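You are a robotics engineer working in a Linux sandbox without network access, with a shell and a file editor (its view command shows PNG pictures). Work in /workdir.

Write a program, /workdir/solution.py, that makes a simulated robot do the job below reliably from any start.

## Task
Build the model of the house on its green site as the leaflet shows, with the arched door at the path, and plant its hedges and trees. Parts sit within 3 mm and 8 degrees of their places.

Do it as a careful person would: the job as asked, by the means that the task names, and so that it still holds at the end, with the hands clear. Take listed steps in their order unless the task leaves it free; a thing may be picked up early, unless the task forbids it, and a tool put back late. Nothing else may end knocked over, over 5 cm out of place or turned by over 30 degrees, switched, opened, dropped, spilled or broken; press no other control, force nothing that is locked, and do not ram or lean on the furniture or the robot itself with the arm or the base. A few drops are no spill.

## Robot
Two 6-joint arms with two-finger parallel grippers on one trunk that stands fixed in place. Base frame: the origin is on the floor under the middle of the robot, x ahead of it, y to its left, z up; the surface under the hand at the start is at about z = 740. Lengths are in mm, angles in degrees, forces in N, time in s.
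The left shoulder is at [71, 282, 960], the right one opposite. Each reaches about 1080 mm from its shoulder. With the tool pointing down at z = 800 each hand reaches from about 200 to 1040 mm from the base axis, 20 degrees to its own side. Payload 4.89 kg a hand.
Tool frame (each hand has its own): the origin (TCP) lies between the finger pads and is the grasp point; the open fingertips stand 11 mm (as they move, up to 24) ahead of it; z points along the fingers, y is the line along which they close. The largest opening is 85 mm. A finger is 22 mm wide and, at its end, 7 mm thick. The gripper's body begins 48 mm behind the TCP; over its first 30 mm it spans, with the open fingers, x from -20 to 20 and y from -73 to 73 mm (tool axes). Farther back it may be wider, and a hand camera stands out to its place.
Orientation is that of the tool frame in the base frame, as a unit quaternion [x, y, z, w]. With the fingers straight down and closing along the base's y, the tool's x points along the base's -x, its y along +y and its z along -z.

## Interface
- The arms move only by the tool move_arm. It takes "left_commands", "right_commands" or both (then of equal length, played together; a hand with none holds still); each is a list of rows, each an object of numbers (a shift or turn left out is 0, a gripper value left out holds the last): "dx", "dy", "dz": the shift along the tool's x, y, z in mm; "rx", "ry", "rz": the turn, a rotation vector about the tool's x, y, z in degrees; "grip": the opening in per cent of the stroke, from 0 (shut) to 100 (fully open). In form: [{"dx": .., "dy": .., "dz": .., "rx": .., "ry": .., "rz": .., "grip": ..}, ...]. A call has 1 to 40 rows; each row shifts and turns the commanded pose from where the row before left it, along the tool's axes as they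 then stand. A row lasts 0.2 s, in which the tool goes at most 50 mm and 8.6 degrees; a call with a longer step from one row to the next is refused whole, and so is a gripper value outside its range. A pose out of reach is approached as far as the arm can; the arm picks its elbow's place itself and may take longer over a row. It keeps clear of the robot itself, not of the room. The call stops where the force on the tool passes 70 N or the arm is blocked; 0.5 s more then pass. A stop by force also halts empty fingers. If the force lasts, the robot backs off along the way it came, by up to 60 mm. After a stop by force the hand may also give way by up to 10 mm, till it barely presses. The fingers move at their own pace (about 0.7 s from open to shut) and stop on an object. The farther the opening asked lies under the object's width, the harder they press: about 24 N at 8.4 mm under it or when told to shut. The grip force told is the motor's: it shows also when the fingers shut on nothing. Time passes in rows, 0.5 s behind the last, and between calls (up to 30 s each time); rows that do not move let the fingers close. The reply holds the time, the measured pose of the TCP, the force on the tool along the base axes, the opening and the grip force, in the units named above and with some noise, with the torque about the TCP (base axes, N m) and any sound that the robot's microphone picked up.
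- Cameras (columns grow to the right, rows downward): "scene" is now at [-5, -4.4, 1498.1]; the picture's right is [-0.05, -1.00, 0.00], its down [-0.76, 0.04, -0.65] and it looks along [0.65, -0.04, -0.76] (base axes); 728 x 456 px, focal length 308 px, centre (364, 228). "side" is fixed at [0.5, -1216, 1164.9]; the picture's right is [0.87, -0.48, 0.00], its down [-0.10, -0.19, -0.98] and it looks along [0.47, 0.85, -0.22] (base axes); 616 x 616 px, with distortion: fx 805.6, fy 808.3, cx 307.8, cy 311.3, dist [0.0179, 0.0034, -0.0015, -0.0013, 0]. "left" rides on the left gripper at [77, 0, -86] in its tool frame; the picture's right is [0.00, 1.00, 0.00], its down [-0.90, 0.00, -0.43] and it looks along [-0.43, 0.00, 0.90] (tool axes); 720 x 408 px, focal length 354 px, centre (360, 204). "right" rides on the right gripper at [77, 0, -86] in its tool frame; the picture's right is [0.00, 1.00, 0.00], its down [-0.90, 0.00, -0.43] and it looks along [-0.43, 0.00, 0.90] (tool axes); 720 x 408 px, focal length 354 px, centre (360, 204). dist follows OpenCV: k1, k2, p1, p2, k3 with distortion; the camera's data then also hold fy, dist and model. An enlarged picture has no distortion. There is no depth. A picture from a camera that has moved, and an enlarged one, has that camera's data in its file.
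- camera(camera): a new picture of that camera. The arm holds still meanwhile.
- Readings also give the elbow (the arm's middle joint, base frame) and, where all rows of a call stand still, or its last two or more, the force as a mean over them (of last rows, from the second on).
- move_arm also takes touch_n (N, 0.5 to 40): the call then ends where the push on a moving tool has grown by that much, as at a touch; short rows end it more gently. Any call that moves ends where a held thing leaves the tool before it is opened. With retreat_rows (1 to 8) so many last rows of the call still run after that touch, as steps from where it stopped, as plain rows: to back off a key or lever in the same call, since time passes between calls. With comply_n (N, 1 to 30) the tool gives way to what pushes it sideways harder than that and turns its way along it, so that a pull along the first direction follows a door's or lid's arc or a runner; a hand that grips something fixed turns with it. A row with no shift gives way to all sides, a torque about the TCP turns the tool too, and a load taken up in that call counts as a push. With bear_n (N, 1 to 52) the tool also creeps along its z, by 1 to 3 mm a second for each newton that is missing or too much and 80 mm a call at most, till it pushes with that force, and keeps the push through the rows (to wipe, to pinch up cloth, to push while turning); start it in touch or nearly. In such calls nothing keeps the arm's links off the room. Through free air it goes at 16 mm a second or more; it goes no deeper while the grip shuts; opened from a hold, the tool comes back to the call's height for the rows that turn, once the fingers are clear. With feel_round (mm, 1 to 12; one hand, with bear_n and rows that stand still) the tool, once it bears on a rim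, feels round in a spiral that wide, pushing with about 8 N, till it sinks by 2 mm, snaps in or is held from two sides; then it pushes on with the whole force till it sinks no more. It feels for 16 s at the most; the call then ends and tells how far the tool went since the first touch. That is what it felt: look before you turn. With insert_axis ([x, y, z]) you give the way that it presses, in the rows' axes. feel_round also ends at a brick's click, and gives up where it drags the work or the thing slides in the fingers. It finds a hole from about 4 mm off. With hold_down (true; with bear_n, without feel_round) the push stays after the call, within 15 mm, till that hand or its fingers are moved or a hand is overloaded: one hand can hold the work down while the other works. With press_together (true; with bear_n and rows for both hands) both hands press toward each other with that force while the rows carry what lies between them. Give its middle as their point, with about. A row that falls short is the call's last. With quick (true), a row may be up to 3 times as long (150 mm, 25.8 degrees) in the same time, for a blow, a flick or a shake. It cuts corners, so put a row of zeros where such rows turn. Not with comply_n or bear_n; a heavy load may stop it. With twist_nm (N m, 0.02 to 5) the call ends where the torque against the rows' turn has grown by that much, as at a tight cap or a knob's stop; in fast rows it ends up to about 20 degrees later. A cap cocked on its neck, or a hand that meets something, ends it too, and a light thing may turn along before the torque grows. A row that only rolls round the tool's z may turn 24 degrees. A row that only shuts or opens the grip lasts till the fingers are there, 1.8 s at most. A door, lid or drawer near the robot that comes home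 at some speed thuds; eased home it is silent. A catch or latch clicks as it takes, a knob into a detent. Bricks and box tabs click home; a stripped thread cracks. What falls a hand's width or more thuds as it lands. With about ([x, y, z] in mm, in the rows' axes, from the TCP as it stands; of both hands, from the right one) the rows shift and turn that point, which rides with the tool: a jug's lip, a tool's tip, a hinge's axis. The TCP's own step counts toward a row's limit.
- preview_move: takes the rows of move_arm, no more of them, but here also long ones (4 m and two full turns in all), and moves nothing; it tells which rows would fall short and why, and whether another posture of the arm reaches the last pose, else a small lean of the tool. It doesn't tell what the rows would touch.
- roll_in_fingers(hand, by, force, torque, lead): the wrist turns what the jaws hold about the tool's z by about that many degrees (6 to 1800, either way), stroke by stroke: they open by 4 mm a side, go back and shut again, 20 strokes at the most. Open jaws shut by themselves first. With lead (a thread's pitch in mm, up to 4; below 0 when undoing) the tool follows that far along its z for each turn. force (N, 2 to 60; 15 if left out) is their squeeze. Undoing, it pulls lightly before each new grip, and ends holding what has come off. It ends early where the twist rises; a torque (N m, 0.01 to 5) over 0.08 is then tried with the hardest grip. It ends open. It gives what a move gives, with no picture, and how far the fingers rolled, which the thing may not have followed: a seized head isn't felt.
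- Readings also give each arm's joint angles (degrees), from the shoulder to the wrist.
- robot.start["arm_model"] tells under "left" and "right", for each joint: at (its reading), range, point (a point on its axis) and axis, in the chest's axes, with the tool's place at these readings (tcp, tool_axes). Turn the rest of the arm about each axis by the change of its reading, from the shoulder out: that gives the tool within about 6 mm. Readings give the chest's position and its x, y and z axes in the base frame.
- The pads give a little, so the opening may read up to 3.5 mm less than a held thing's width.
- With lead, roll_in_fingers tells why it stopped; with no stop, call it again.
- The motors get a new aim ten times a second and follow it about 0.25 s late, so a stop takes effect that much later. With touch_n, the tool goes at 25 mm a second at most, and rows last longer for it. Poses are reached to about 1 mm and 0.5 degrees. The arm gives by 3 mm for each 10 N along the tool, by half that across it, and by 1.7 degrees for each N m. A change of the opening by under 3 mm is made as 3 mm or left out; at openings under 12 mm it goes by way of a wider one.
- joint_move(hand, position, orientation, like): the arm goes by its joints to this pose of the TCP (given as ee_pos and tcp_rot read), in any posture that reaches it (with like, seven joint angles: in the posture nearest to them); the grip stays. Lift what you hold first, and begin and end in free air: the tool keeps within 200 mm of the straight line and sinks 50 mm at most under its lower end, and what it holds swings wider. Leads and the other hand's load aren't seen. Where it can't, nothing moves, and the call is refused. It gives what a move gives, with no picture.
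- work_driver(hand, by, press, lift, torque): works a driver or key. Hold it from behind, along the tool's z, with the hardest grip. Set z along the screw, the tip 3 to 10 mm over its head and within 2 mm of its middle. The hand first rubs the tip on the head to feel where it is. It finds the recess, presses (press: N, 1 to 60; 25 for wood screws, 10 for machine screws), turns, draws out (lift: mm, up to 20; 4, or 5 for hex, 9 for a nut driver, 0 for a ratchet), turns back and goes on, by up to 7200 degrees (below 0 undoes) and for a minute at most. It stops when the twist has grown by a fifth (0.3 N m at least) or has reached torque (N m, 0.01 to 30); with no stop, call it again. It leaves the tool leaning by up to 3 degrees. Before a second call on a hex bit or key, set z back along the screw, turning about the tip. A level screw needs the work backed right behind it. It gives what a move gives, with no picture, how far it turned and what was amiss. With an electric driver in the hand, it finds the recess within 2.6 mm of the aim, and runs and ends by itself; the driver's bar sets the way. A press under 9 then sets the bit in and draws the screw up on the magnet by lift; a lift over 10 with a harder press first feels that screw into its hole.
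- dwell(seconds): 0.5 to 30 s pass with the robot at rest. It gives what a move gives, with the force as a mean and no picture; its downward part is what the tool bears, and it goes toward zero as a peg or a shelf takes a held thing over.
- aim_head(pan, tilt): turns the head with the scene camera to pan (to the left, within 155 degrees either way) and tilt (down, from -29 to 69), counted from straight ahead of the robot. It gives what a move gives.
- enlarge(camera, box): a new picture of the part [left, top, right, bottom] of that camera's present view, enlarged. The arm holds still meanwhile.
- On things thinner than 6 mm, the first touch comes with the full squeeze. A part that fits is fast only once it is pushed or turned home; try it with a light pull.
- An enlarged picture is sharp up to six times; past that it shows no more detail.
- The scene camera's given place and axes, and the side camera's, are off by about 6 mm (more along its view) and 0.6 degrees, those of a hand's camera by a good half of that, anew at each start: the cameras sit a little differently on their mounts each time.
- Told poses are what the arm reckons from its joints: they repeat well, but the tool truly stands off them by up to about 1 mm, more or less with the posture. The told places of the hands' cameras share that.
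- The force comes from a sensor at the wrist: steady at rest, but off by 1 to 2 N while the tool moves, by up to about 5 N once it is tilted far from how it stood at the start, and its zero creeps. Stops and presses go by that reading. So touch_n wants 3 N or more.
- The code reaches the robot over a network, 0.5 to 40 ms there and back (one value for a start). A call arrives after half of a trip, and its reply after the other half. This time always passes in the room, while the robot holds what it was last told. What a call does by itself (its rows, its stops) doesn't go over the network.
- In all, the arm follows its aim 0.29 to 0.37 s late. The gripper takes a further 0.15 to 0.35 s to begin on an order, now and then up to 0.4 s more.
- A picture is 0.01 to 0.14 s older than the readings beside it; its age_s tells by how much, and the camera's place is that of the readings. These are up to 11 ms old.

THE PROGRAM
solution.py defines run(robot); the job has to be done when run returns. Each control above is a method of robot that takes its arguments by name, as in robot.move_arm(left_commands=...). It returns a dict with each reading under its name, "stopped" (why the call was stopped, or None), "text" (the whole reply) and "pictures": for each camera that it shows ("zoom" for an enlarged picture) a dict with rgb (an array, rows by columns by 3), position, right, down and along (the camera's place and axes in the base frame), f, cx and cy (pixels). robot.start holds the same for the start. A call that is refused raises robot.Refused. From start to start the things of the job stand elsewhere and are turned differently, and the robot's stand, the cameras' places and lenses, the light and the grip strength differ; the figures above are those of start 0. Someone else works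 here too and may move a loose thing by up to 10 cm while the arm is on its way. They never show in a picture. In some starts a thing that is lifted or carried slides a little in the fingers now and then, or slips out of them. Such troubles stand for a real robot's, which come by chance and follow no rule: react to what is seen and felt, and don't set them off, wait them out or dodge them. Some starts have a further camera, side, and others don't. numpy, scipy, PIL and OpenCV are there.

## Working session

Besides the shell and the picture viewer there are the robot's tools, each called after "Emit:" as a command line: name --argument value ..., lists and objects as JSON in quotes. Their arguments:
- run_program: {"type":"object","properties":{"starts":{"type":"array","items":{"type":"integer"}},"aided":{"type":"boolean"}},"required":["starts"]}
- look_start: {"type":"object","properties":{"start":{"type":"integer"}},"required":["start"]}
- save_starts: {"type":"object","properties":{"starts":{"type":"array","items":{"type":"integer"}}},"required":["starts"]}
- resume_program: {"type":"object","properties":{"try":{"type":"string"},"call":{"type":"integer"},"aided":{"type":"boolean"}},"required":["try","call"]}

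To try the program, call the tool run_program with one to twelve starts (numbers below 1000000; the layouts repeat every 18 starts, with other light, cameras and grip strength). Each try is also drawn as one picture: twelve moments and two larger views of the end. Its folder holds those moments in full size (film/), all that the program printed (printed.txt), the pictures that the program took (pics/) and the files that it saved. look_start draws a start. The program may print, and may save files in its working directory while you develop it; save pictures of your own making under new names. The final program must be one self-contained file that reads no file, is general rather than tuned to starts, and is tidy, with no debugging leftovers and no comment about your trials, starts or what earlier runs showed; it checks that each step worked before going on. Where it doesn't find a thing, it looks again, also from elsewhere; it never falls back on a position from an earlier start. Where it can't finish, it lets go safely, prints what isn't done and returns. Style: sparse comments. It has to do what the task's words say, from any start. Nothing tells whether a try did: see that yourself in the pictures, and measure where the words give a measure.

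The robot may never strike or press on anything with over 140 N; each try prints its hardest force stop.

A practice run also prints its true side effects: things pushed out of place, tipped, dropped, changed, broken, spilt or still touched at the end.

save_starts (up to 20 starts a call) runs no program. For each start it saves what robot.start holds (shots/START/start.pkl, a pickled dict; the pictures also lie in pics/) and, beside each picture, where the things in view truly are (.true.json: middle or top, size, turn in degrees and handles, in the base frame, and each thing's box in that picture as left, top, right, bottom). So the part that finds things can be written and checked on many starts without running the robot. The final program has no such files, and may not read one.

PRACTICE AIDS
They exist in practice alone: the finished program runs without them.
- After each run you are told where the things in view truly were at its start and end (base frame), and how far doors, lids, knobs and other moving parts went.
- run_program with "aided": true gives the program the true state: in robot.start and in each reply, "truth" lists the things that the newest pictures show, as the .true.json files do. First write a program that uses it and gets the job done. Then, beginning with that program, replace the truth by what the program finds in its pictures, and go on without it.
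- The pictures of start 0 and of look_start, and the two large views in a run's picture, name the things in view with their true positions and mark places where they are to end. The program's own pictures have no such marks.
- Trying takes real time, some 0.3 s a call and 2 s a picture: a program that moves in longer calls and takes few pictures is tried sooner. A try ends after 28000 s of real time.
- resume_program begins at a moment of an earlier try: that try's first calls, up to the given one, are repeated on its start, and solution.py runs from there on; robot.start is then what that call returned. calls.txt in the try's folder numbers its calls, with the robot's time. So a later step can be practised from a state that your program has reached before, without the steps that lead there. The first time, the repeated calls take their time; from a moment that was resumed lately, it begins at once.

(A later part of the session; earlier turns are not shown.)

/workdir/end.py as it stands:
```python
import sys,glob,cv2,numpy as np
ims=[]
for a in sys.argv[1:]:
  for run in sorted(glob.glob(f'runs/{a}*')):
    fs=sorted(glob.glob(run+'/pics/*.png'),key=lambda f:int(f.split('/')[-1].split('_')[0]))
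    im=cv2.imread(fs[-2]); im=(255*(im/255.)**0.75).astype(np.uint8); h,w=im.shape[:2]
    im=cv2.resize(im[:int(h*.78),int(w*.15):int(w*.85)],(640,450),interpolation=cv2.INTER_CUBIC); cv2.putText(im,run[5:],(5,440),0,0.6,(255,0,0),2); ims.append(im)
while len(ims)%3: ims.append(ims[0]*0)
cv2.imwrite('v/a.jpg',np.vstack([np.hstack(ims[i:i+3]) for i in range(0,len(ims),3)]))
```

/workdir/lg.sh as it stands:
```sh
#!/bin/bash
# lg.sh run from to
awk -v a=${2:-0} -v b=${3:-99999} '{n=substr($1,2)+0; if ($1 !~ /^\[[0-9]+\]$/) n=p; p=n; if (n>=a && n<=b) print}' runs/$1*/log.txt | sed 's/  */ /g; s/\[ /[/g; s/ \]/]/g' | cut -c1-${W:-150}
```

View /workdir/v/a.jpg

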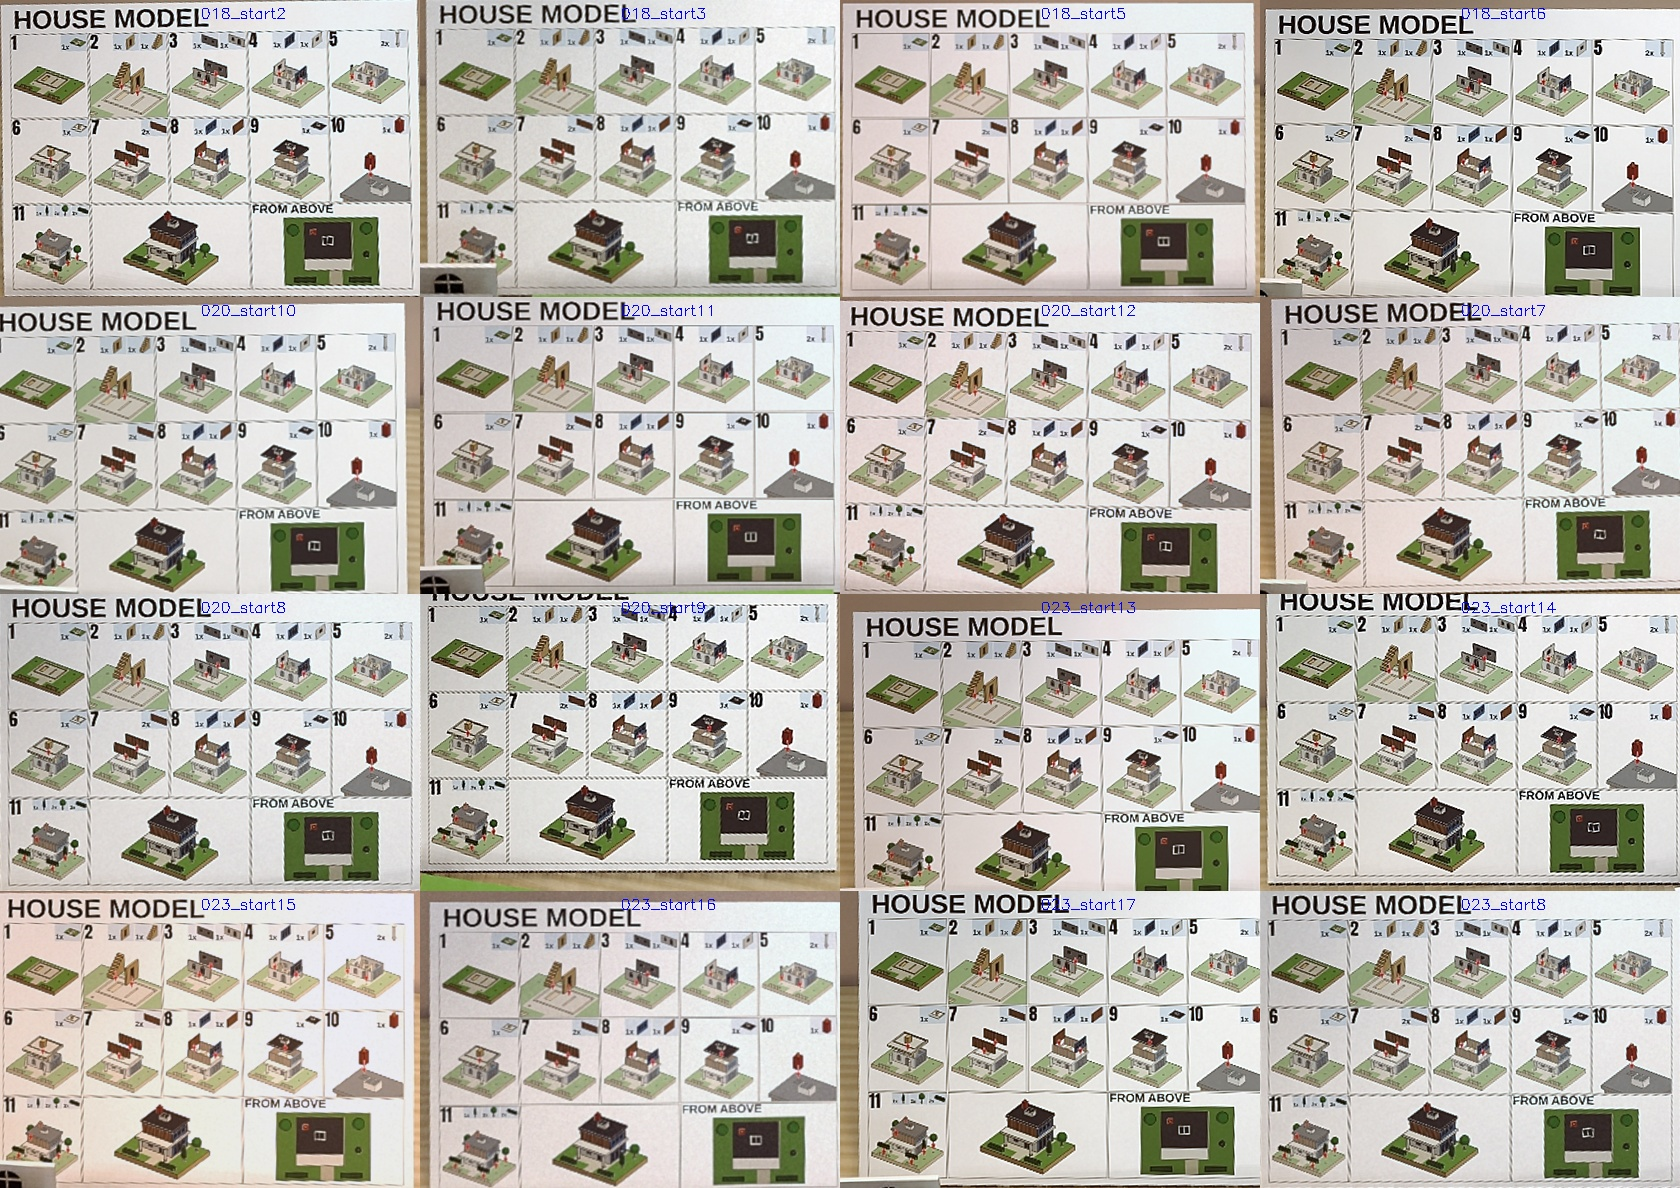

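Emit:
run_program --starts '[18,19,20,21,22,23,24,25,27]' --aided false

```text
start 18: the program ran to its end; ended at 1171 s after 668 calls; force stops 0; side effects: none; picture: runs/025_start18/film.png
truly, at the start (base frame, mm): arched wall middle [763.0, 192.0, 788.0], turned -90.0 degrees; stone wall middle [720.0, 192.0, 788.0], turned -90.0 degrees; long slatted wall middle [677.0, 192.0, 782.0], turned -90.0 degrees; long slatted wall middle [634.0, 192.0, 782.0], turned -90.0 degrees; short white wall middle [763.0, 334.0, 788.0], turned -90.0 degrees; tall glazed wall middle [720.0, 334.0, 788.0], turned -90.0 degrees; short slatted wall middle [677.0, 334.0, 782.0], turned -90.0 degrees; low glazed wall middle [634.0, 334.0, 782.0], turned -90.0 degrees; partition middle [591.0, 334.0, 784.0], turned -90.0 degrees; staircase middle [510.0, 144.0, 779.0], turned -34.0 degrees; porch column middle [515.0, 356.0, 790.0], turned -90.0 degrees; porch column middle [515.0, 304.0, 790.0], turned -90.0 degrees; canopy floor middle [698.0, -347.0, 777.0], turned 9.0 degrees; flat roof middle [530.0, -322.0, 768.0], turned -90.0 degrees; chimney middle [565.0, 235.0, 774.0], turned -90.0 degrees; hedge middle [516.0, 66.0, 764.0], turned -89.0 degrees
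truly, at the end (base frame, mm): arched wall middle [649.0, -50.0, 799.0], turned -90.0 degrees; stone wall middle [751.0, -50.0, 799.0], turned 90.0 degrees; long slatted wall middle [751.0, -50.0, 862.0], turned 90.0 degrees; long slatted wall middle [648.0, -50.0, 862.0], turned -90.0 degrees; short white wall middle [700.0, 17.0, 799.0], turned 180.0 degrees; tall glazed wall middle [700.0, -117.0, 799.0], turned 0.0 degrees; short slatted wall middle [700.0, 16.0, 862.0], turned 180.0 degrees; low glazed wall middle [699.0, -117.0, 862.0], turned 180.0 degrees; partition middle [700.0, -68.0, 795.0], turned 0.0 degrees; staircase middle [700.0, -12.0, 795.0], turned -90.0 degrees; porch column middle [616.0, 10.0, 797.0], turned -90.0 degrees; porch column middle [616.0, -110.0, 797.0], turned -90.0 degrees; canopy floor middle [681.0, -50.0, 852.0], turned -90.0 degrees; flat roof middle [700.0, -50.0, 900.0], turned -90.0 degrees; chimney middle [728.0, -5.0, 913.0], turned 0.0 degrees; hedge middle [573.0, 25.0, 780.0], turned -90.0 degrees
tall glazed wall: it slipped out of the fingers
The house is built and planted.
2345s real, cpu 488, 668 calls, placed 20

start 19: the program ran to its end; ended at 1103 s after 639 calls; force stops 0; side effects: none; picture: runs/025_start19/film.png
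truly, at the start (base frame, mm): arched wall middle [763.0, 192.0, 788.0], turned -90.0 degrees; stone wall middle [720.0, 192.0, 788.0], turned -90.0 degrees; long slatted wall middle [677.0, 192.0, 782.0], turned -90.0 degrees; long slatted wall middle [634.0, 192.0, 782.0], turned -90.0 degrees; short white wall middle [763.0, 334.0, 788.0], turned -90.0 degrees; tall glazed wall middle [720.0, 334.0, 788.0], turned -90.0 degrees; short slatted wall middle [677.0, 334.0, 782.0], turned -90.0 degrees; low glazed wall middle [634.0, 334.0, 782.0], turned -90.0 degrees; partition middle [591.0, 334.0, 784.0], turned -90.0 degrees; staircase middle [456.0, 336.0, 779.0], turned -136.0 degrees; porch column middle [515.0, 356.0, 790.0], turned -90.0 degrees; porch column middle [515.0, 304.0, 790.0], turned -90.0 degrees; canopy floor middle [703.0, -322.0, 777.0], turned -90.0 degrees; flat roof middle [530.0, -322.0, 768.0], turned -90.0 degrees; chimney middle [565.0, 235.0, 774.0], turned -90.0 degrees; hedge middle [481.0, -30.0, 764.0], turned 6.0 degrees
truly, at the end (base frame, mm): arched wall middle [649.0, -50.0, 799.0], turned -90.0 degrees; stone wall middle [751.0, -50.0, 799.0], turned 90.0 degrees; long slatted wall middle [751.0, -51.0, 862.0], turned 90.0 degrees; long slatted wall middle [649.0, -50.0, 862.0], turned -90.0 degrees; short white wall middle [699.0, 17.0, 799.0], turned 180.0 degrees; tall glazed wall middle [699.0, -117.0, 799.0], turned 180.0 degrees; short slatted wall middle [700.0, 16.0, 862.0], turned 180.0 degrees; low glazed wall middle [700.0, -118.0, 862.0], turned 180.0 degrees; partition middle [700.0, -68.0, 795.0], turned 0.0 degrees; staircase middle [700.0, -12.0, 795.0], turned -90.0 degrees; porch column middle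 [616.0, 9.0, 797.0], turned -90.0 degrees; porch column middle [616.0, -110.0, 797.0], turned -90.0 degrees; canopy floor middle [682.0, -51.0, 852.0], turned -90.0 degrees; flat roof middle [699.0, -50.0, 900.0], turned -90.0 degrees; chimney middle [727.0, -4.0, 913.0], turned 0.0 degrees; hedge middle [573.0, 25.0, 780.0], turned -90.0 degrees
The house is built and planted.
2130s real, cpu 391, 639 calls, placed 20

start 20: the program ran to its end; ended at 1093 s after 635 calls; force stops 0; side effects: none; picture: runs/025_start20/film.png
truly, at the start (base frame, mm): arched wall middle [763.0, 142.0, 788.0], turned -90.0 degrees; stone wall middle [720.0, 142.0, 788.0], turned -90.0 degrees; long slatted wall middle [677.0, 142.0, 782.0], turned -90.0 degrees; long slatted wall middle [634.0, 142.0, 782.0], turned -90.0 degrees; short white wall middle [763.0, 284.0, 788.0], turned -90.0 degrees; tall glazed wall middle [720.0, 284.0, 788.0], turned -90.0 degrees; short slatted wall middle [677.0, 284.0, 782.0], turned -90.0 degrees; low glazed wall middle [634.0, 284.0, 782.0], turned -90.0 degrees; partition middle [591.0, 284.0, 784.0], turned -90.0 degrees; staircase middle [511.0, 135.0, 779.0], turned -13.0 degrees; porch column middle [515.0, 306.0, 790.0], turned -90.0 degrees; porch column middle [515.0, 254.0, 790.0], turned -90.0 degrees; canopy floor middle [703.0, -372.0, 777.0], turned -90.0 degrees; flat roof middle [518.0, -392.0, 768.0], turned -176.0 degrees; chimney middle [587.0, 211.0, 774.0], turned 40.0 degrees; hedge middle [471.0, -31.0, 764.0], turned 95.0 degrees
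truly, at the end (base frame, mm): arched wall middle [649.0, -100.0, 799.0], turned -90.0 degrees; stone wall middle [751.0, -100.0, 799.0], turned 90.0 degrees; long slatted wall middle [750.0, -101.0, 862.0], turned 90.0 degrees; long slatted wall middle [648.0, -100.0, 862.0], turned -90.0 degrees; short white wall middle [700.0, -33.0, 799.0], turned 180.0 degrees; tall glazed wall middle [700.0, -167.0, 799.0], turned 0.0 degrees; short slatted wall middle [699.0, -34.0, 862.0], turned 180.0 degrees; low glazed wall middle [700.0, -167.0, 862.0], turned 0.0 degrees; partition middle [699.0, -118.0, 795.0], turned 0.0 degrees; staircase middle [700.0, -62.0, 795.0], turned -90.0 degrees; porch column middle [616.0, -40.0, 797.0], turned -90.0 degrees; porch column middle [616.0, -160.0, 797.0], turned -90.0 degrees; canopy floor middle [681.0, -101.0, 852.0], turned -90.0 degrees; flat roof middle [699.0, -100.0, 900.0], turned -90.0 degrees; chimney middle [727.0, -55.0, 913.0], turned 90.0 degrees; hedge middle [573.0, -25.0, 780.0], turned 90.0 degrees
The house is built and planted.
2170s real, cpu 414, 635 calls, placed 20

start 21: the program ran to its end; ended at 1507 s after 758 calls; force stops 0; side effects: none; picture: runs/025_start21/film.png
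truly, at the start (base frame, mm): arched wall middle [813.0, 142.0, 788.0], turned -90.0 degrees; stone wall middle [770.0, 142.0, 788.0], turned -90.0 degrees; long slatted wall middle [727.0, 142.0, 782.0], turned -90.0 degrees; long slatted wall middle [684.0, 142.0, 782.0], turned -90.0 degrees; short white wall middle [813.0, 284.0, 788.0], turned -90.0 degrees; tall glazed wall middle [770.0, 284.0, 788.0], turned -90.0 degrees; short slatted wall middle [727.0, 284.0, 782.0], turned -90.0 degrees; low glazed wall middle [684.0, 284.0, 782.0], turned -90.0 degrees; partition middle [641.0, 284.0, 784.0], turned -90.0 degrees; staircase middle [545.0, 32.0, 779.0], turned 51.0 degrees; porch column middle [565.0, 306.0, 790.0], turned -90.0 degrees; porch column middle [565.0, 254.0, 790.0], turned -90.0 degrees; canopy floor middle [753.0, -372.0, 777.0], turned -90.0 degrees; flat roof middle [571.0, -380.0, 768.0], turned -161.0 degrees; chimney middle [652.0, 206.0, 774.0], turned -52.0 degrees; hedge middle [557.0, -77.0, 764.0], turned 81.0 degrees
truly, at the end (base frame, mm): arched wall middle [699.0, -100.0, 799.0], turned -90.0 degrees; stone wall middle [801.0, -100.0, 799.0], turned -90.0 degrees; long slatted wall middle [801.0, -100.0, 862.0], turned -90.0 degrees; long slatted wall middle [698.0, -101.0, 862.0], turned 90.0 degrees; short white wall middle [749.0, -33.0, 799.0], turned 0.0 degrees; tall glazed wall middle [750.0, -167.0, 799.0], turned -180.0 degrees; short slatted wall middle [750.0, -34.0, 862.0], turned 0.0 degrees; low glazed wall middle [750.0, -168.0, 862.0], turned -180.0 degrees; partition middle [750.0, -118.0, 795.0], turned 180.0 degrees; staircase middle [750.0, -62.0, 795.0], turned -90.0 degrees; porch column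 middle [666.0, -40.0, 797.0], turned -15.0 degrees; porch column middle [666.0, -160.0, 797.0], turned 99.0 degrees; canopy floor middle [731.0, -101.0, 852.0], turned -90.0 degrees; flat roof middle [749.0, -101.0, 900.0], turned -90.0 degrees; chimney middle [777.0, -55.0, 913.0], turned 0.0 degrees; hedge middle [623.0, -25.0, 780.0], turned 90.0 degrees
column: it slipped out of the fingers
low glazed wall: it sits badly in the fingers
hedge: it slipped out of the fingers
The house is built and planted.
2721s real, cpu 658, 758 calls, placed 20

start 22: the program ran to its end; ended at 1264 s after 673 calls; force stops 0; side effects: none; picture: runs/025_start22/film.png
truly, at the start (base frame, mm): arched wall middle [863.0, 292.0, 788.0], turned -90.0 degrees; stone wall middle [820.0, 292.0, 788.0], turned -90.0 degrees; long slatted wall middle [777.0, 292.0, 782.0], turned -90.0 degrees; long slatted wall middle [734.0, 292.0, 782.0], turned -90.0 degrees; short white wall middle [863.0, 434.0, 788.0], turned -90.0 degrees; tall glazed wall middle [820.0, 434.0, 788.0], turned -90.0 degrees; short slatted wall middle [777.0, 434.0, 782.0], turned -90.0 degrees; low glazed wall middle [734.0, 434.0, 782.0], turned -90.0 degrees; partition middle [691.0, 434.0, 784.0], turned -90.0 degrees; staircase middle [568.0, 176.0, 779.0], turned -107.0 degrees; porch column middle [615.0, 456.0, 790.0], turned -90.0 degrees; porch column middle [615.0, 404.0, 790.0], turned -90.0 degrees; canopy floor middle [796.0, -241.0, 777.0], turned 12.0 degrees; flat roof middle [630.0, -222.0, 768.0], turned -90.0 degrees; chimney middle [660.0, 402.0, 774.0], turned 128.0 degrees; hedge middle [575.0, 108.0, 764.0], turned -7.0 degrees
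truly, at the end (base frame, mm): arched wall middle [749.0, 50.0, 799.0], turned -90.0 degrees; stone wall middle [851.0, 50.0, 799.0], turned -90.0 degrees; long slatted wall middle [851.0, 49.0, 862.0], turned -90.0 degrees; long slatted wall middle [748.0, 50.0, 862.0], turned -90.0 degrees; short white wall middle [799.0, 117.0, 799.0], turned 180.0 degrees; tall glazed wall middle [800.0, -17.0, 799.0], turned 0.0 degrees; short slatted wall middle [799.0, 117.0, 862.0], turned 180.0 degrees; low glazed wall middle [799.0, -17.0, 862.0], turned 0.0 degrees; partition middle [799.0, 32.0, 795.0], turned 0.0 degrees; staircase middle [800.0, 88.0, 795.0], turned -90.0 degrees; porch column middle [716.0, 110.0, 797.0], turned -90.0 degrees; porch column middle [716.0, -10.0, 797.0], turned -90.0 degrees; canopy floor middle [781.0, 50.0, 852.0], turned -90.0 degrees; flat roof middle [800.0, 49.0, 900.0], turned -90.0 degrees; chimney middle [828.0, 95.0, 913.0], turned -180.0 degrees; hedge middle [673.0, 125.0, 780.0], turned -90.0 degrees
roof: it slipped out of the fingers
The house is built and planted.
2450s real, cpu 562, 673 calls, placed 20

start 23: the program ran to its end; ended at 1166 s after 655 calls; force stops 0; side effects: none; picture: runs/025_start23/film.png
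truly, at the start (base frame, mm): arched wall middle [763.0, 192.0, 788.0], turned -90.0 degrees; stone wall middle [720.0, 192.0, 788.0], turned -90.0 degrees; long slatted wall middle [677.0, 192.0, 782.0], turned -90.0 degrees; long slatted wall middle [634.0, 192.0, 782.0], turned -90.0 degrees; short white wall middle [763.0, 334.0, 788.0], turned -90.0 degrees; tall glazed wall middle [720.0, 334.0, 788.0], turned -90.0 degrees; short slatted wall middle [677.0, 334.0, 782.0], turned -90.0 degrees; low glazed wall middle [634.0, 334.0, 782.0], turned -90.0 degrees; partition middle [591.0, 334.0, 784.0], turned -90.0 degrees; staircase middle [542.0, 187.0, 779.0], turned 14.0 degrees; porch column middle [515.0, 356.0, 790.0], turned -90.0 degrees; porch column middle [515.0, 304.0, 790.0], turned -90.0 degrees; canopy floor middle [703.0, -322.0, 777.0], turned -90.0 degrees; flat roof middle [530.0, -322.0, 768.0], turned -90.0 degrees; chimney middle [566.0, 270.0, 774.0], turned -109.0 degrees; hedge middle [455.0, 83.0, 763.0], turned -39.0 degrees
truly, at the end (base frame, mm): arched wall middle [649.0, -50.0, 799.0], turned -90.0 degrees; stone wall middle [751.0, -50.0, 799.0], turned 90.0 degrees; long slatted wall middle [751.0, -51.0, 862.0], turned -90.0 degrees; long slatted wall middle [649.0, -51.0, 862.0], turned -90.0 degrees; short white wall middle [700.0, 17.0, 799.0], turned 180.0 degrees; tall glazed wall middle [700.0, -117.0, 799.0], turned 0.0 degrees; short slatted wall middle [700.0, 16.0, 862.0], turned 180.0 degrees; low glazed wall middle [700.0, -118.0, 862.0], turned 0.0 degrees; partition middle [700.0, -68.0, 795.0], turned 0.0 degrees; staircase middle [700.0, -12.0, 795.0], turned -90.0 degrees; porch column middle [616.0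, 10.0, 797.0], turned -90.0 degrees; porch column middle [616.0, -110.0, 797.0], turned -90.0 degrees; canopy floor middle [682.0, -51.0, 852.0], turned -90.0 degrees; flat roof middle [700.0, -51.0, 900.0], turned -90.0 degrees; chimney middle [728.0, -4.0, 913.0], turned 0.0 degrees; hedge middle [573.0, 25.0, 780.0], turned 90.0 degrees
The house is built and planted.
2292s real, cpu 445, 655 calls, placed 20

start 24: the program ran to its end; ended at 1117 s after 636 calls; force stops 0; side effects: none; picture: runs/025_start24/film.png
truly, at the start (base frame, mm): arched wall middle [763.0, 142.0, 788.0], turned -90.0 degrees; stone wall middle [720.0, 142.0, 788.0], turned -90.0 degrees; long slatted wall middle [677.0, 142.0, 782.0], turned -90.0 degrees; long slatted wall middle [634.0, 142.0, 782.0], turned -90.0 degrees; short white wall middle [763.0, 284.0, 788.0], turned -90.0 degrees; tall glazed wall middle [720.0, 284.0, 788.0], turned -90.0 degrees; short slatted wall middle [677.0, 284.0, 782.0], turned -90.0 degrees; low glazed wall middle [634.0, 284.0, 782.0], turned -90.0 degrees; partition middle [591.0, 284.0, 784.0], turned -90.0 degrees; staircase middle [504.0, 134.0, 779.0], turned -90.0 degrees; porch column middle [515.0, 306.0, 790.0], turned -90.0 degrees; porch column middle [515.0, 254.0, 790.0], turned -90.0 degrees; canopy floor middle [703.0, -372.0, 777.0], turned -90.0 degrees; flat roof middle [536.0, -393.0, 768.0], turned 80.0 degrees; chimney middle [565.0, 185.0, 774.0], turned -90.0 degrees; hedge middle [449.0, -6.0, 761.0], turned 150.0 degrees
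truly, at the end (base frame, mm): arched wall middle [648.0, -100.0, 799.0], turned -90.0 degrees; stone wall middle [751.0, -100.0, 799.0], turned 90.0 degrees; long slatted wall middle [750.0, -100.0, 862.0], turned -90.0 degrees; long slatted wall middle [648.0, -100.0, 862.0], turned -90.0 degrees; short white wall middle [700.0, -33.0, 799.0], turned 180.0 degrees; tall glazed wall middle [700.0, -167.0, 799.0], turned -180.0 degrees; short slatted wall middle [699.0, -34.0, 862.0], turned 180.0 degrees; low glazed wall middle [700.0, -167.0, 862.0], turned 0.0 degrees; partition middle [700.0, -119.0, 795.0], turned 0.0 degrees; staircase middle [699.0, -63.0, 795.0], turned -90.0 degrees; porch column middle [616.0, -40.0, 797.0], turned -90.0 degrees; porch column middle [615.0, -160.0, 797.0], turned -90.0 degrees; canopy floor middle [681.0, -101.0, 852.0], turned -90.0 degrees; flat roof middle [699.0, -101.0, 900.0], turned -90.0 degrees; chimney middle [727.0, -55.0, 913.0], turned 0.0 degrees; hedge middle [572.0, -25.0, 780.0], turned 90.0 degrees
The house is built and planted.
2173s real, cpu 400, 636 calls, placed 20

start 25: the program ran to its end; ended at 1360 s after 734 calls; force stops 0; side effects: none; picture: runs/025_start25/film.png
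truly, at the start (base frame, mm): arched wall middle [863.0, 292.0, 788.0], turned -90.0 degrees; stone wall middle [820.0, 292.0, 788.0], turned -90.0 degrees; long slatted wall middle [777.0, 292.0, 782.0], turned -90.0 degrees; long slatted wall middle [734.0, 292.0, 782.0], turned -90.0 degrees; short white wall middle [863.0, 434.0, 788.0], turned -90.0 degrees; tall glazed wall middle [820.0, 434.0, 788.0], turned -90.0 degrees; short slatted wall middle [777.0, 434.0, 782.0], turned -90.0 degrees; low glazed wall middle [734.0, 434.0, 782.0], turned -90.0 degrees; partition middle [691.0, 434.0, 784.0], turned -90.0 degrees; staircase middle [622.0, 292.0, 779.0], turned -84.0 degrees; porch column middle [615.0, 456.0, 790.0], turned -90.0 degrees; porch column middle [615.0, 404.0, 790.0], turned -90.0 degrees; canopy floor middle [803.0, -222.0, 777.0], turned -90.0 degrees; flat roof middle [630.0, -222.0, 768.0], turned -90.0 degrees; chimney middle [665.0, 335.0, 774.0], turned -90.0 degrees; hedge middle [575.0, 216.0, 764.0], turned 1.0 degrees
truly, at the end (base frame, mm): arched wall middle [749.0, 49.0, 799.0], turned -90.0 degrees; stone wall middle [851.0, 49.0, 799.0], turned -90.0 degrees; long slatted wall middle [851.0, 49.0, 862.0], turned -90.0 degrees; long slatted wall middle [748.0, 49.0, 862.0], turned -90.0 degrees; short white wall middle [799.0, 117.0, 799.0], turned 180.0 degrees; tall glazed wall middle [799.0, -18.0, 799.0], turned 0.0 degrees; short slatted wall middle [799.0, 116.0, 862.0], turned 180.0 degrees; low glazed wall middle [800.0, -18.0, 862.0], turned 0.0 degrees; partition middle [799.0, 31.0, 795.0], turned 0.0 degrees; staircase middle [800.0, 88.0, 795.0], turned -90.0 degrees; porch column middle [716.0, 109.0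, 797.0], turned -90.0 degrees; porch column middle [716.0, -11.0, 797.0], turned -15.0 degrees; canopy floor middle [781.0, 49.0, 852.0], turned -90.0 degrees; flat roof middle [799.0, 49.0, 900.0], turned -90.0 degrees; chimney middle [827.0, 95.0, 913.0], turned 0.0 degrees; hedge middle [673.0, 124.0, 780.0], turned -90.0 degrees
short white wall: it slipped out of the fingers
short white wall: there is no room to grip it
The house is built and planted.
2597s real, cpu 585, 734 calls, placed 20

start 27: the program ran to its end; ended at 1248 s after 697 calls; force stops 0; side effects: none; picture: runs/025_start27/film.png
truly, at the start (base frame, mm): arched wall middle [763.0, 142.0, 788.0], turned -90.0 degrees; stone wall middle [720.0, 142.0, 788.0], turned -90.0 degrees; long slatted wall middle [677.0, 142.0, 782.0], turned -90.0 degrees; long slatted wall middle [634.0, 142.0, 782.0], turned -90.0 degrees; short white wall middle [763.0, 284.0, 788.0], turned -90.0 degrees; tall glazed wall middle [720.0, 284.0, 788.0], turned -90.0 degrees; short slatted wall middle [677.0, 284.0, 782.0], turned -90.0 degrees; low glazed wall middle [634.0, 284.0, 782.0], turned -90.0 degrees; partition middle [591.0, 284.0, 784.0], turned -90.0 degrees; staircase middle [505.0, 183.0, 779.0], turned 65.0 degrees; porch column middle [515.0, 306.0, 790.0], turned -90.0 degrees; porch column middle [515.0, 254.0, 790.0], turned -90.0 degrees; canopy floor middle [703.0, -372.0, 777.0], turned -90.0 degrees; flat roof middle [519.0, -362.0, 768.0], turned 77.0 degrees; chimney middle [565.0, 185.0, 774.0], turned -90.0 degrees; hedge middle [462.0, 37.0, 764.0], turned -21.0 degrees
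truly, at the end (base frame, mm): arched wall middle [649.0, -100.0, 799.0], turned -90.0 degrees; stone wall middle [751.0, -100.0, 799.0], turned -90.0 degrees; long slatted wall middle [750.0, -101.0, 862.0], turned 90.0 degrees; long slatted wall middle [648.0, -101.0, 862.0], turned -90.0 degrees; short white wall middle [700.0, -33.0, 799.0], turned 180.0 degrees; tall glazed wall middle [700.0, -167.0, 799.0], turned 0.0 degrees; short slatted wall middle [699.0, -34.0, 862.0], turned 180.0 degrees; low glazed wall middle [700.0, -168.0, 862.0], turned 0.0 degrees; partition middle [699.0, -118.0, 795.0], turned 0.0 degrees; staircase middle [699.0, -62.0, 795.0], turned -90.0 degrees; porch column middle [616.0, -40.0, 797.0], turned -78.0 degrees; porch column middle [616.0, -160.0, 797.0], turned -115.0 degrees; canopy floor middle [681.0, -101.0, 852.0], turned -90.0 degrees; flat roof middle [699.0, -101.0, 900.0], turned -90.0 degrees; chimney middle [727.0, -55.0, 913.0], turned 0.0 degrees; hedge middle [572.0, -25.0, 780.0], turned -90.0 degrees
canopy floor: it slipped out of the fingers
hedge: it slipped out of the fingers
The house is built and planted.
2313s real, cpu 451, 697 calls, placed 20
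```

```bash
cd /workdir; python3 end.py 025; for r in runs/025_*; do echo $r; W=140 ./lg.sh ${r#runs/} | grep "TROUBLE\|HUNT\|WAY OUT\|PUT\|STRAIGHT\|UNCLEAR"; done
```

```text
runs/025_start18
[168] TROUBLE it slipped out of the fingers
[178] HUNT 69s tall glazed wall missing 0 (array([19.9, 383.7, 13.5]), 0, '')
[515] in hand [0. 0. 0. 0. 0. 0.] UNCLEAR
[542] in hand [0. 0. 0. 0. 0. 0.] UNCLEAR
runs/025_start19
[488] in hand [0. 0. 0. 0. 0. 0.] UNCLEAR
[515] in hand [0. 0. 0. 0. 0. 0.] UNCLEAR
runs/025_start20
[485] in hand [0. 0. 0. 0. 0. 0.] UNCLEAR
[512] in hand [0. 0. 0. 0. 0. 0.] UNCLEAR
runs/025_start21
[254] TROUBLE it slipped out of the fingers
[265] HUNT 29s column missing 0 (array([-93.8, -47.3, 8.1]), 89, '')
[427] TROUBLE it sits badly in the fingers
[431] PUT DOWN
[442] HUNT 82s low glazed wall missing 0 (array([-98.7, -180.3, 5.]), 0, '')
[592] in hand [0. 0. 0. 0. 0. 0.] UNCLEAR
[618] in hand [0. 0. 0. 0. 0. 0.] UNCLEAR
[662] TROUBLE it slipped out of the fingers
[673] HUNT 14s hedge missing 0 (array([-102.4, 68.5, 8.1]), 87, '')
runs/025_start22
[450] TROUBLE it slipped out of the fingers
[460] HUNT 71s roof missing 0 (array([-171.9, -272.1, -5.4]), 0, '')
[515] in hand [0. 0. 0. 0. 0. 0.] UNCLEAR
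[542] in hand [0. 0. 0. 0. 0. 0.] UNCLEAR
runs/025_start23
[487] in hand [0. 0. 0. 0. 0. 0.] UNCLEAR
[514] in hand [0. 0. 0. 0. 0. 0.] UNCLEAR
runs/025_start24
[485] in hand [0. 0. 0. 0. 0. 0.] UNCLEAR
[512] in hand [0. 0. 0. 0. 0. 0.] UNCLEAR
runs/025_start25
[200] TROUBLE it slipped out of the fingers
[211] HUNT 13s short white wall missing 0 (array([23.7, 344.5, -8.1]), 90, '')
[214] WAY OUT 59s [26. -15.] [26. 15.] [30. 0.] [24. -41.6]
[219] TROUBLE there is no room to grip it
[230] HUNT 13s short white wall missing 0 (array([47.7, 331.4, -8.3]), 90, '')
[311] in hand [0. 0. 0. 0. 0. 0.] UNCLEAR
[553] in hand [0. 0. 0. 0. 0. 0.] UNCLEAR
[580] in hand [0. 0. 0. 0. 0. 0.] UNCLEAR
[631] in hand [0. 0. 0. 0. 0. 0.] UNCLEAR
[723] in hand [0. 0. 0. 0. 0. 0.] UNCLEAR
runs/025_start27
[296] TROUBLE it slipped out of the fingers
[307] HUNT 15s canopy floor missing 0 (array([6.1, -273.3, 3.1]), 0, '')
[523] in hand [0. 0. 0. 0. 0. 0.] UNCLEAR
[550] in hand [0. 0. 0. 0. 0. 0.] UNCLEAR
[648] TROUBLE it slipped out of the fingers
[659] HUNT 16s hedge missing 0 (array([-231.5, -34.1, -9.5]), 0, '')
```

View /workdir/v/a.jpg

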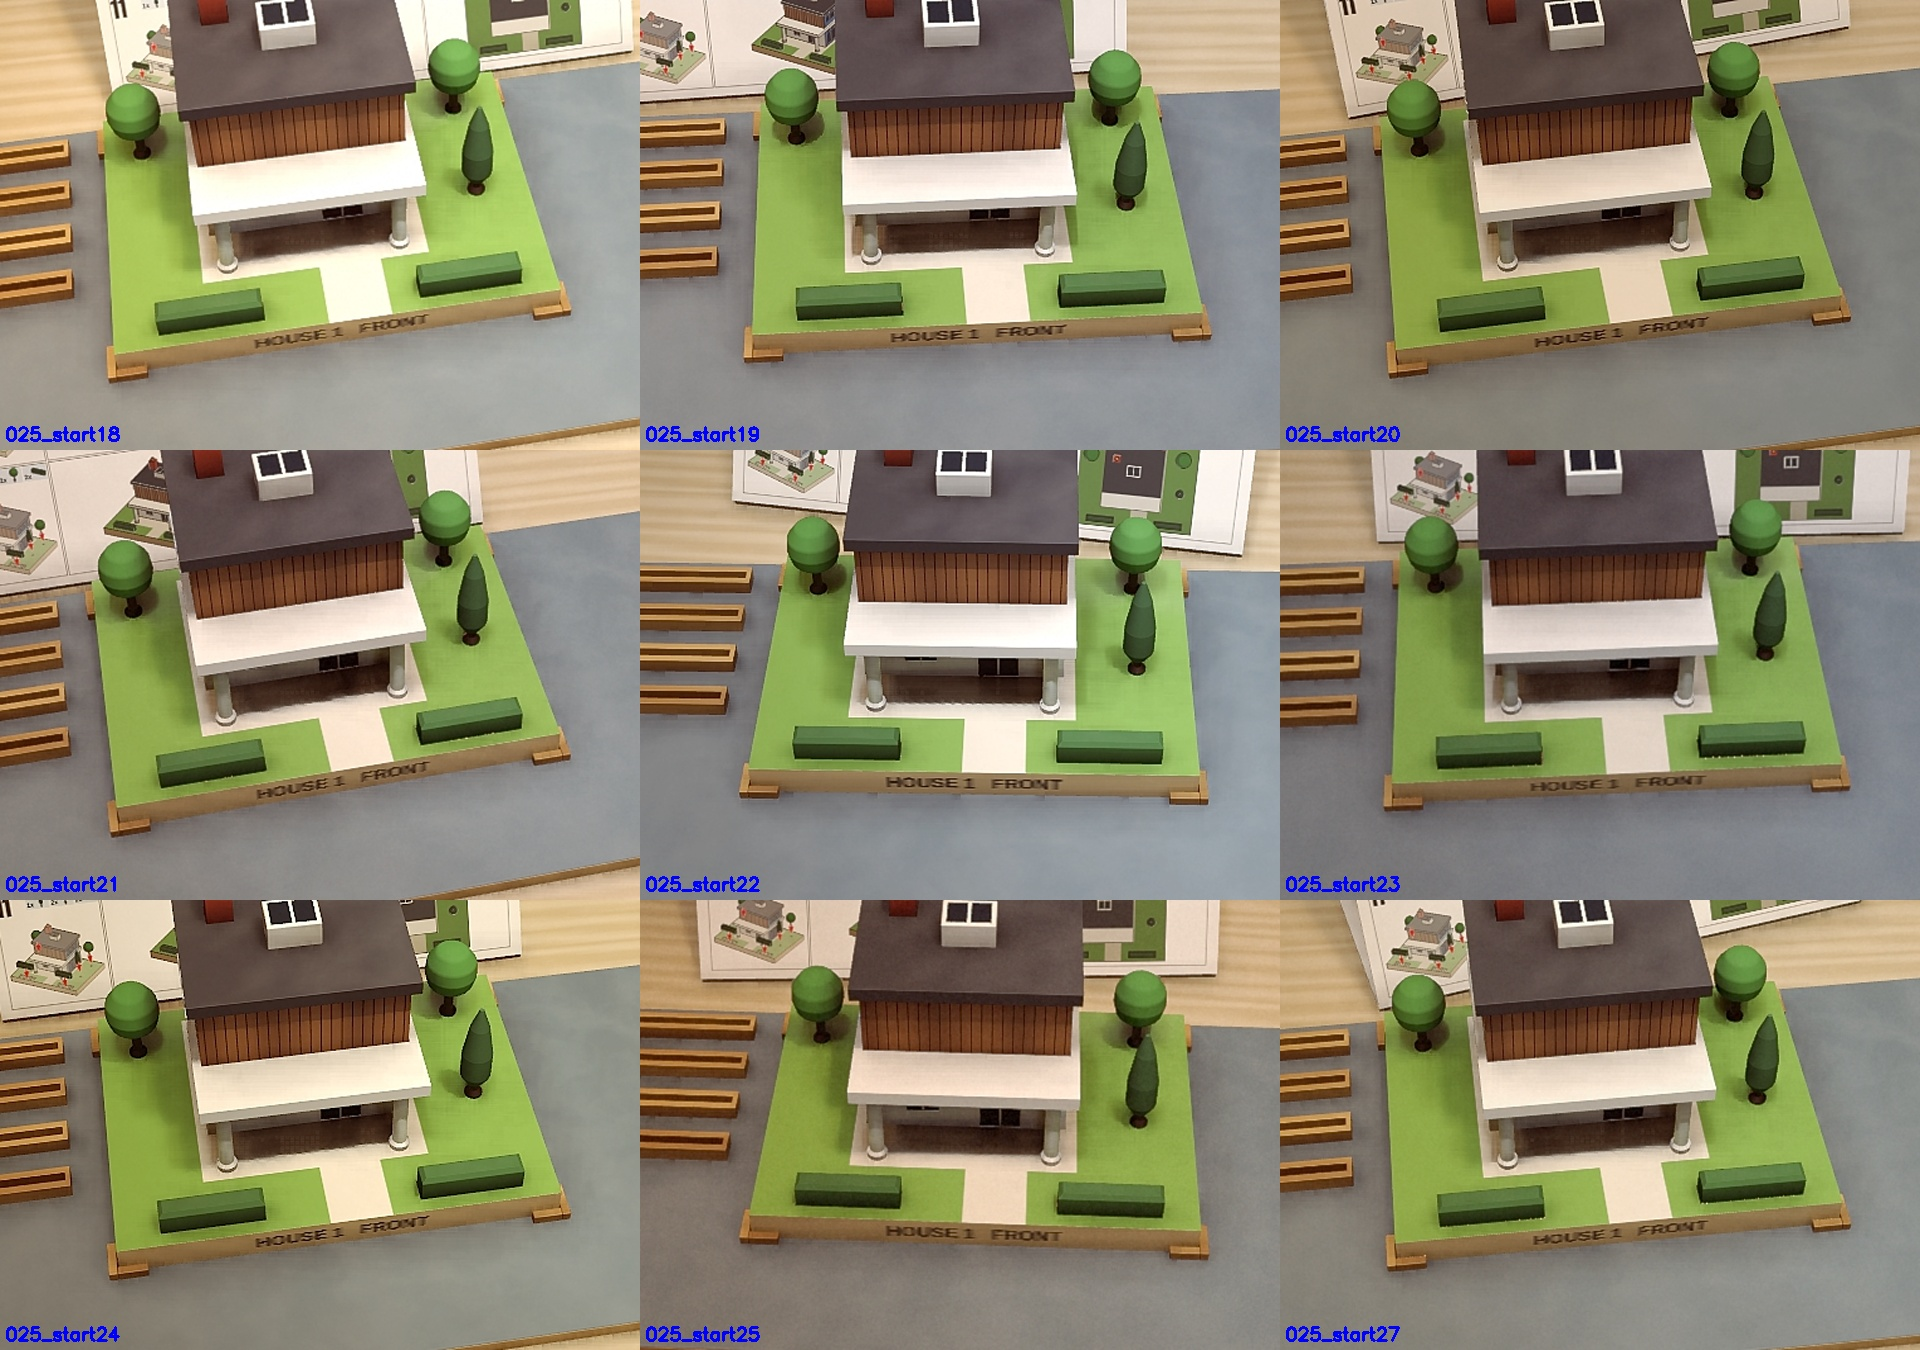

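```bash
cd /workdir && W=160 ./lg.sh 025_start21 405 446; ls runs/025_start21/o | sort -n | awk -F'[_.]' '$1>405 && $1<446' | tr '\n' ' '
```

```text
[407] measure 0.97/0.59 3 [-51.1 -0.6 60.7 0.1 0.2 89.9] [-0.5 -1.2 52.5 0. -0.1 -0.2] 
[407] in hand [0.1 -0.4 0.5 -0.2 0.2 0.2] 
[408] grip 14 14.0 [0.5 -1. 0.5] 
[409] send l 8 miss [-0.8 -0.5 -0.3] [0.1 -0.1 0.2] F [0.2 -0.5 -0.1] T [8 3 1] w 14.0 
[412] measure 0.94/0.59 3 [-50.9 -0.5 60.8 -0. 0. 89.9] [-0.3 -0.9 52.5 0. 0. -0.1] 
[412] DONE 10 [0.5 0.1]
[412] STEP 11 low glazed wall
[412] plan 1s left 8.8 [3.6 0. 27.5] w6 stance 0.8 t15 o16
[413] grip 85 85.2 [0.1 -0.3 -0.1] 
[414] send l 11 miss [-1.2 0. -0.1] [-0.2 -0.1 0.1] F [0.9 -0.1 0.5] T [1 13 7] w 85.2 
[417] inspect 1s [-66.1 384. -18.5 0.1 0.5 -90.] 
[417] plan 0s left 8.7 [3.6 0. 27.5] w6 stance 0.8 t15 o16
[418] grip 16 16.0 [1.1 -0.3 0.1] 
[419] send l 3 miss [0.2 0.1 0.4] [0.4 0.1 -0.1] F [1.5 -0.2 0.] T [4 20 8] w 16.0 
[420] send l 16 6 miss [0.2 0.3 -0.7] [-0.1 0.2 0.] F [0.7 0.4 0.4] T [-7 9 6] w 16.0 
[421] send l 1 miss [0.1 -0. -0.5] [-0.1 0.1 -0.] F [0.7 0.2 0.5] T [-4 8 6] w 16.0 
[422] grip 0 6.0 [0.8 0.3 0.5] 
[423] send l 8 miss [-0.1 0.1 -0.7] [-0.1 0.1 -0.] F [0.6 -0.1 -0.6] T [4 8 5] w 6.0 
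[424] send l 24 miss [1.1 1. 0.] [-0.2 0. 0.4] F [0.8 -0.9 -0.1] T [15 11 5] w 6.0 
[427] measure 0.95/0.80 3 [2.6 -66.7 120.2 -0.2 -1.3 0.3] [-0.3 -0.8 52.6 0. 0.2 -0.1] 
[427] in hand [4.8 0.4 21.1 0. -1.3 -0.1] 
[427] TROUBLE it sits badly in the fingers
[428] send l 22 miss [0.5 -0. -0.7] [0.2 -0.1 -0.1] F [0.1 -0.9 0.4] T [12 3 4] w 6.0 
[429] send l 39 4 miss [0.6 -0.3 85.2] [-0.1 -0. -0.] F [1.3 -0.6 0.3] T [2 15 3] w 6.0 STOP the force on the tool changed by as much as was asked; the 
[430] grip 22 22.0 [0.8 -0.3 0.] 
[431] send l 8 miss [-0.4 0.3 -0.2] [0. 0. 0.] F [0.1 -1.7 -1.] T [26 -2 6] w 22.0 
[431] PUT DOWN
[432] send l 10 20 miss [-0.5 0.2 0.2] [0. 0. 0.] F [0.5 -0.6 -0.6] T [8 4 3] w 22.0 
[433] send l 16 miss [0.3 0.6 0.4] [-0. 0.1 0.] F [-1. -1.5 -0.3] T [15 -14 9] w 22.0 
[434] grip 85 85.2 [-1.1 -1.5 -0.3] 
[438] send r 14 miss [-0.5 0.9 0.4] [0. -0.3 0.1] F [0.1 -0.5 0.4] T [9 -1 -6] w 85.2 
[440] send r 15 miss [-0.2 -0.1 -0.3] [-0. 0.2 -0.1] F [0.4 0.2 0.4] T [-3 7 -1] w 85.2 
[442] send r 6 miss [0.1 -0.1 0.7] [0.1 -0. -0.] F [0.3 0. -1.3] T [11 6 -1] w 85.2 
[442] HUNT 82s low glazed wall missing 0 (array([-98.7, -180.3, 5.]), 0, '')
[445] SURVEY 2s missing []
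[445] STEP 11 low glazed wall
[445] plan 0s right 7.2 [0. 0. 27.] w6 stance 0.6 t0 o16
[446] send r 13 miss [-1.2 0. -0.] [-0.1 -0.1 0.] F [0.3 -1. 0.5] T [16 7 -2] w 85.2 
407.jpg 412.jpg 412_step.pkl 414_inspect.pkl 417.jpg 424_measure_load.pkl 427.jpg 432_hunt.pkl 442.jpg 442_survey.pkl 445_step.pkl 
```

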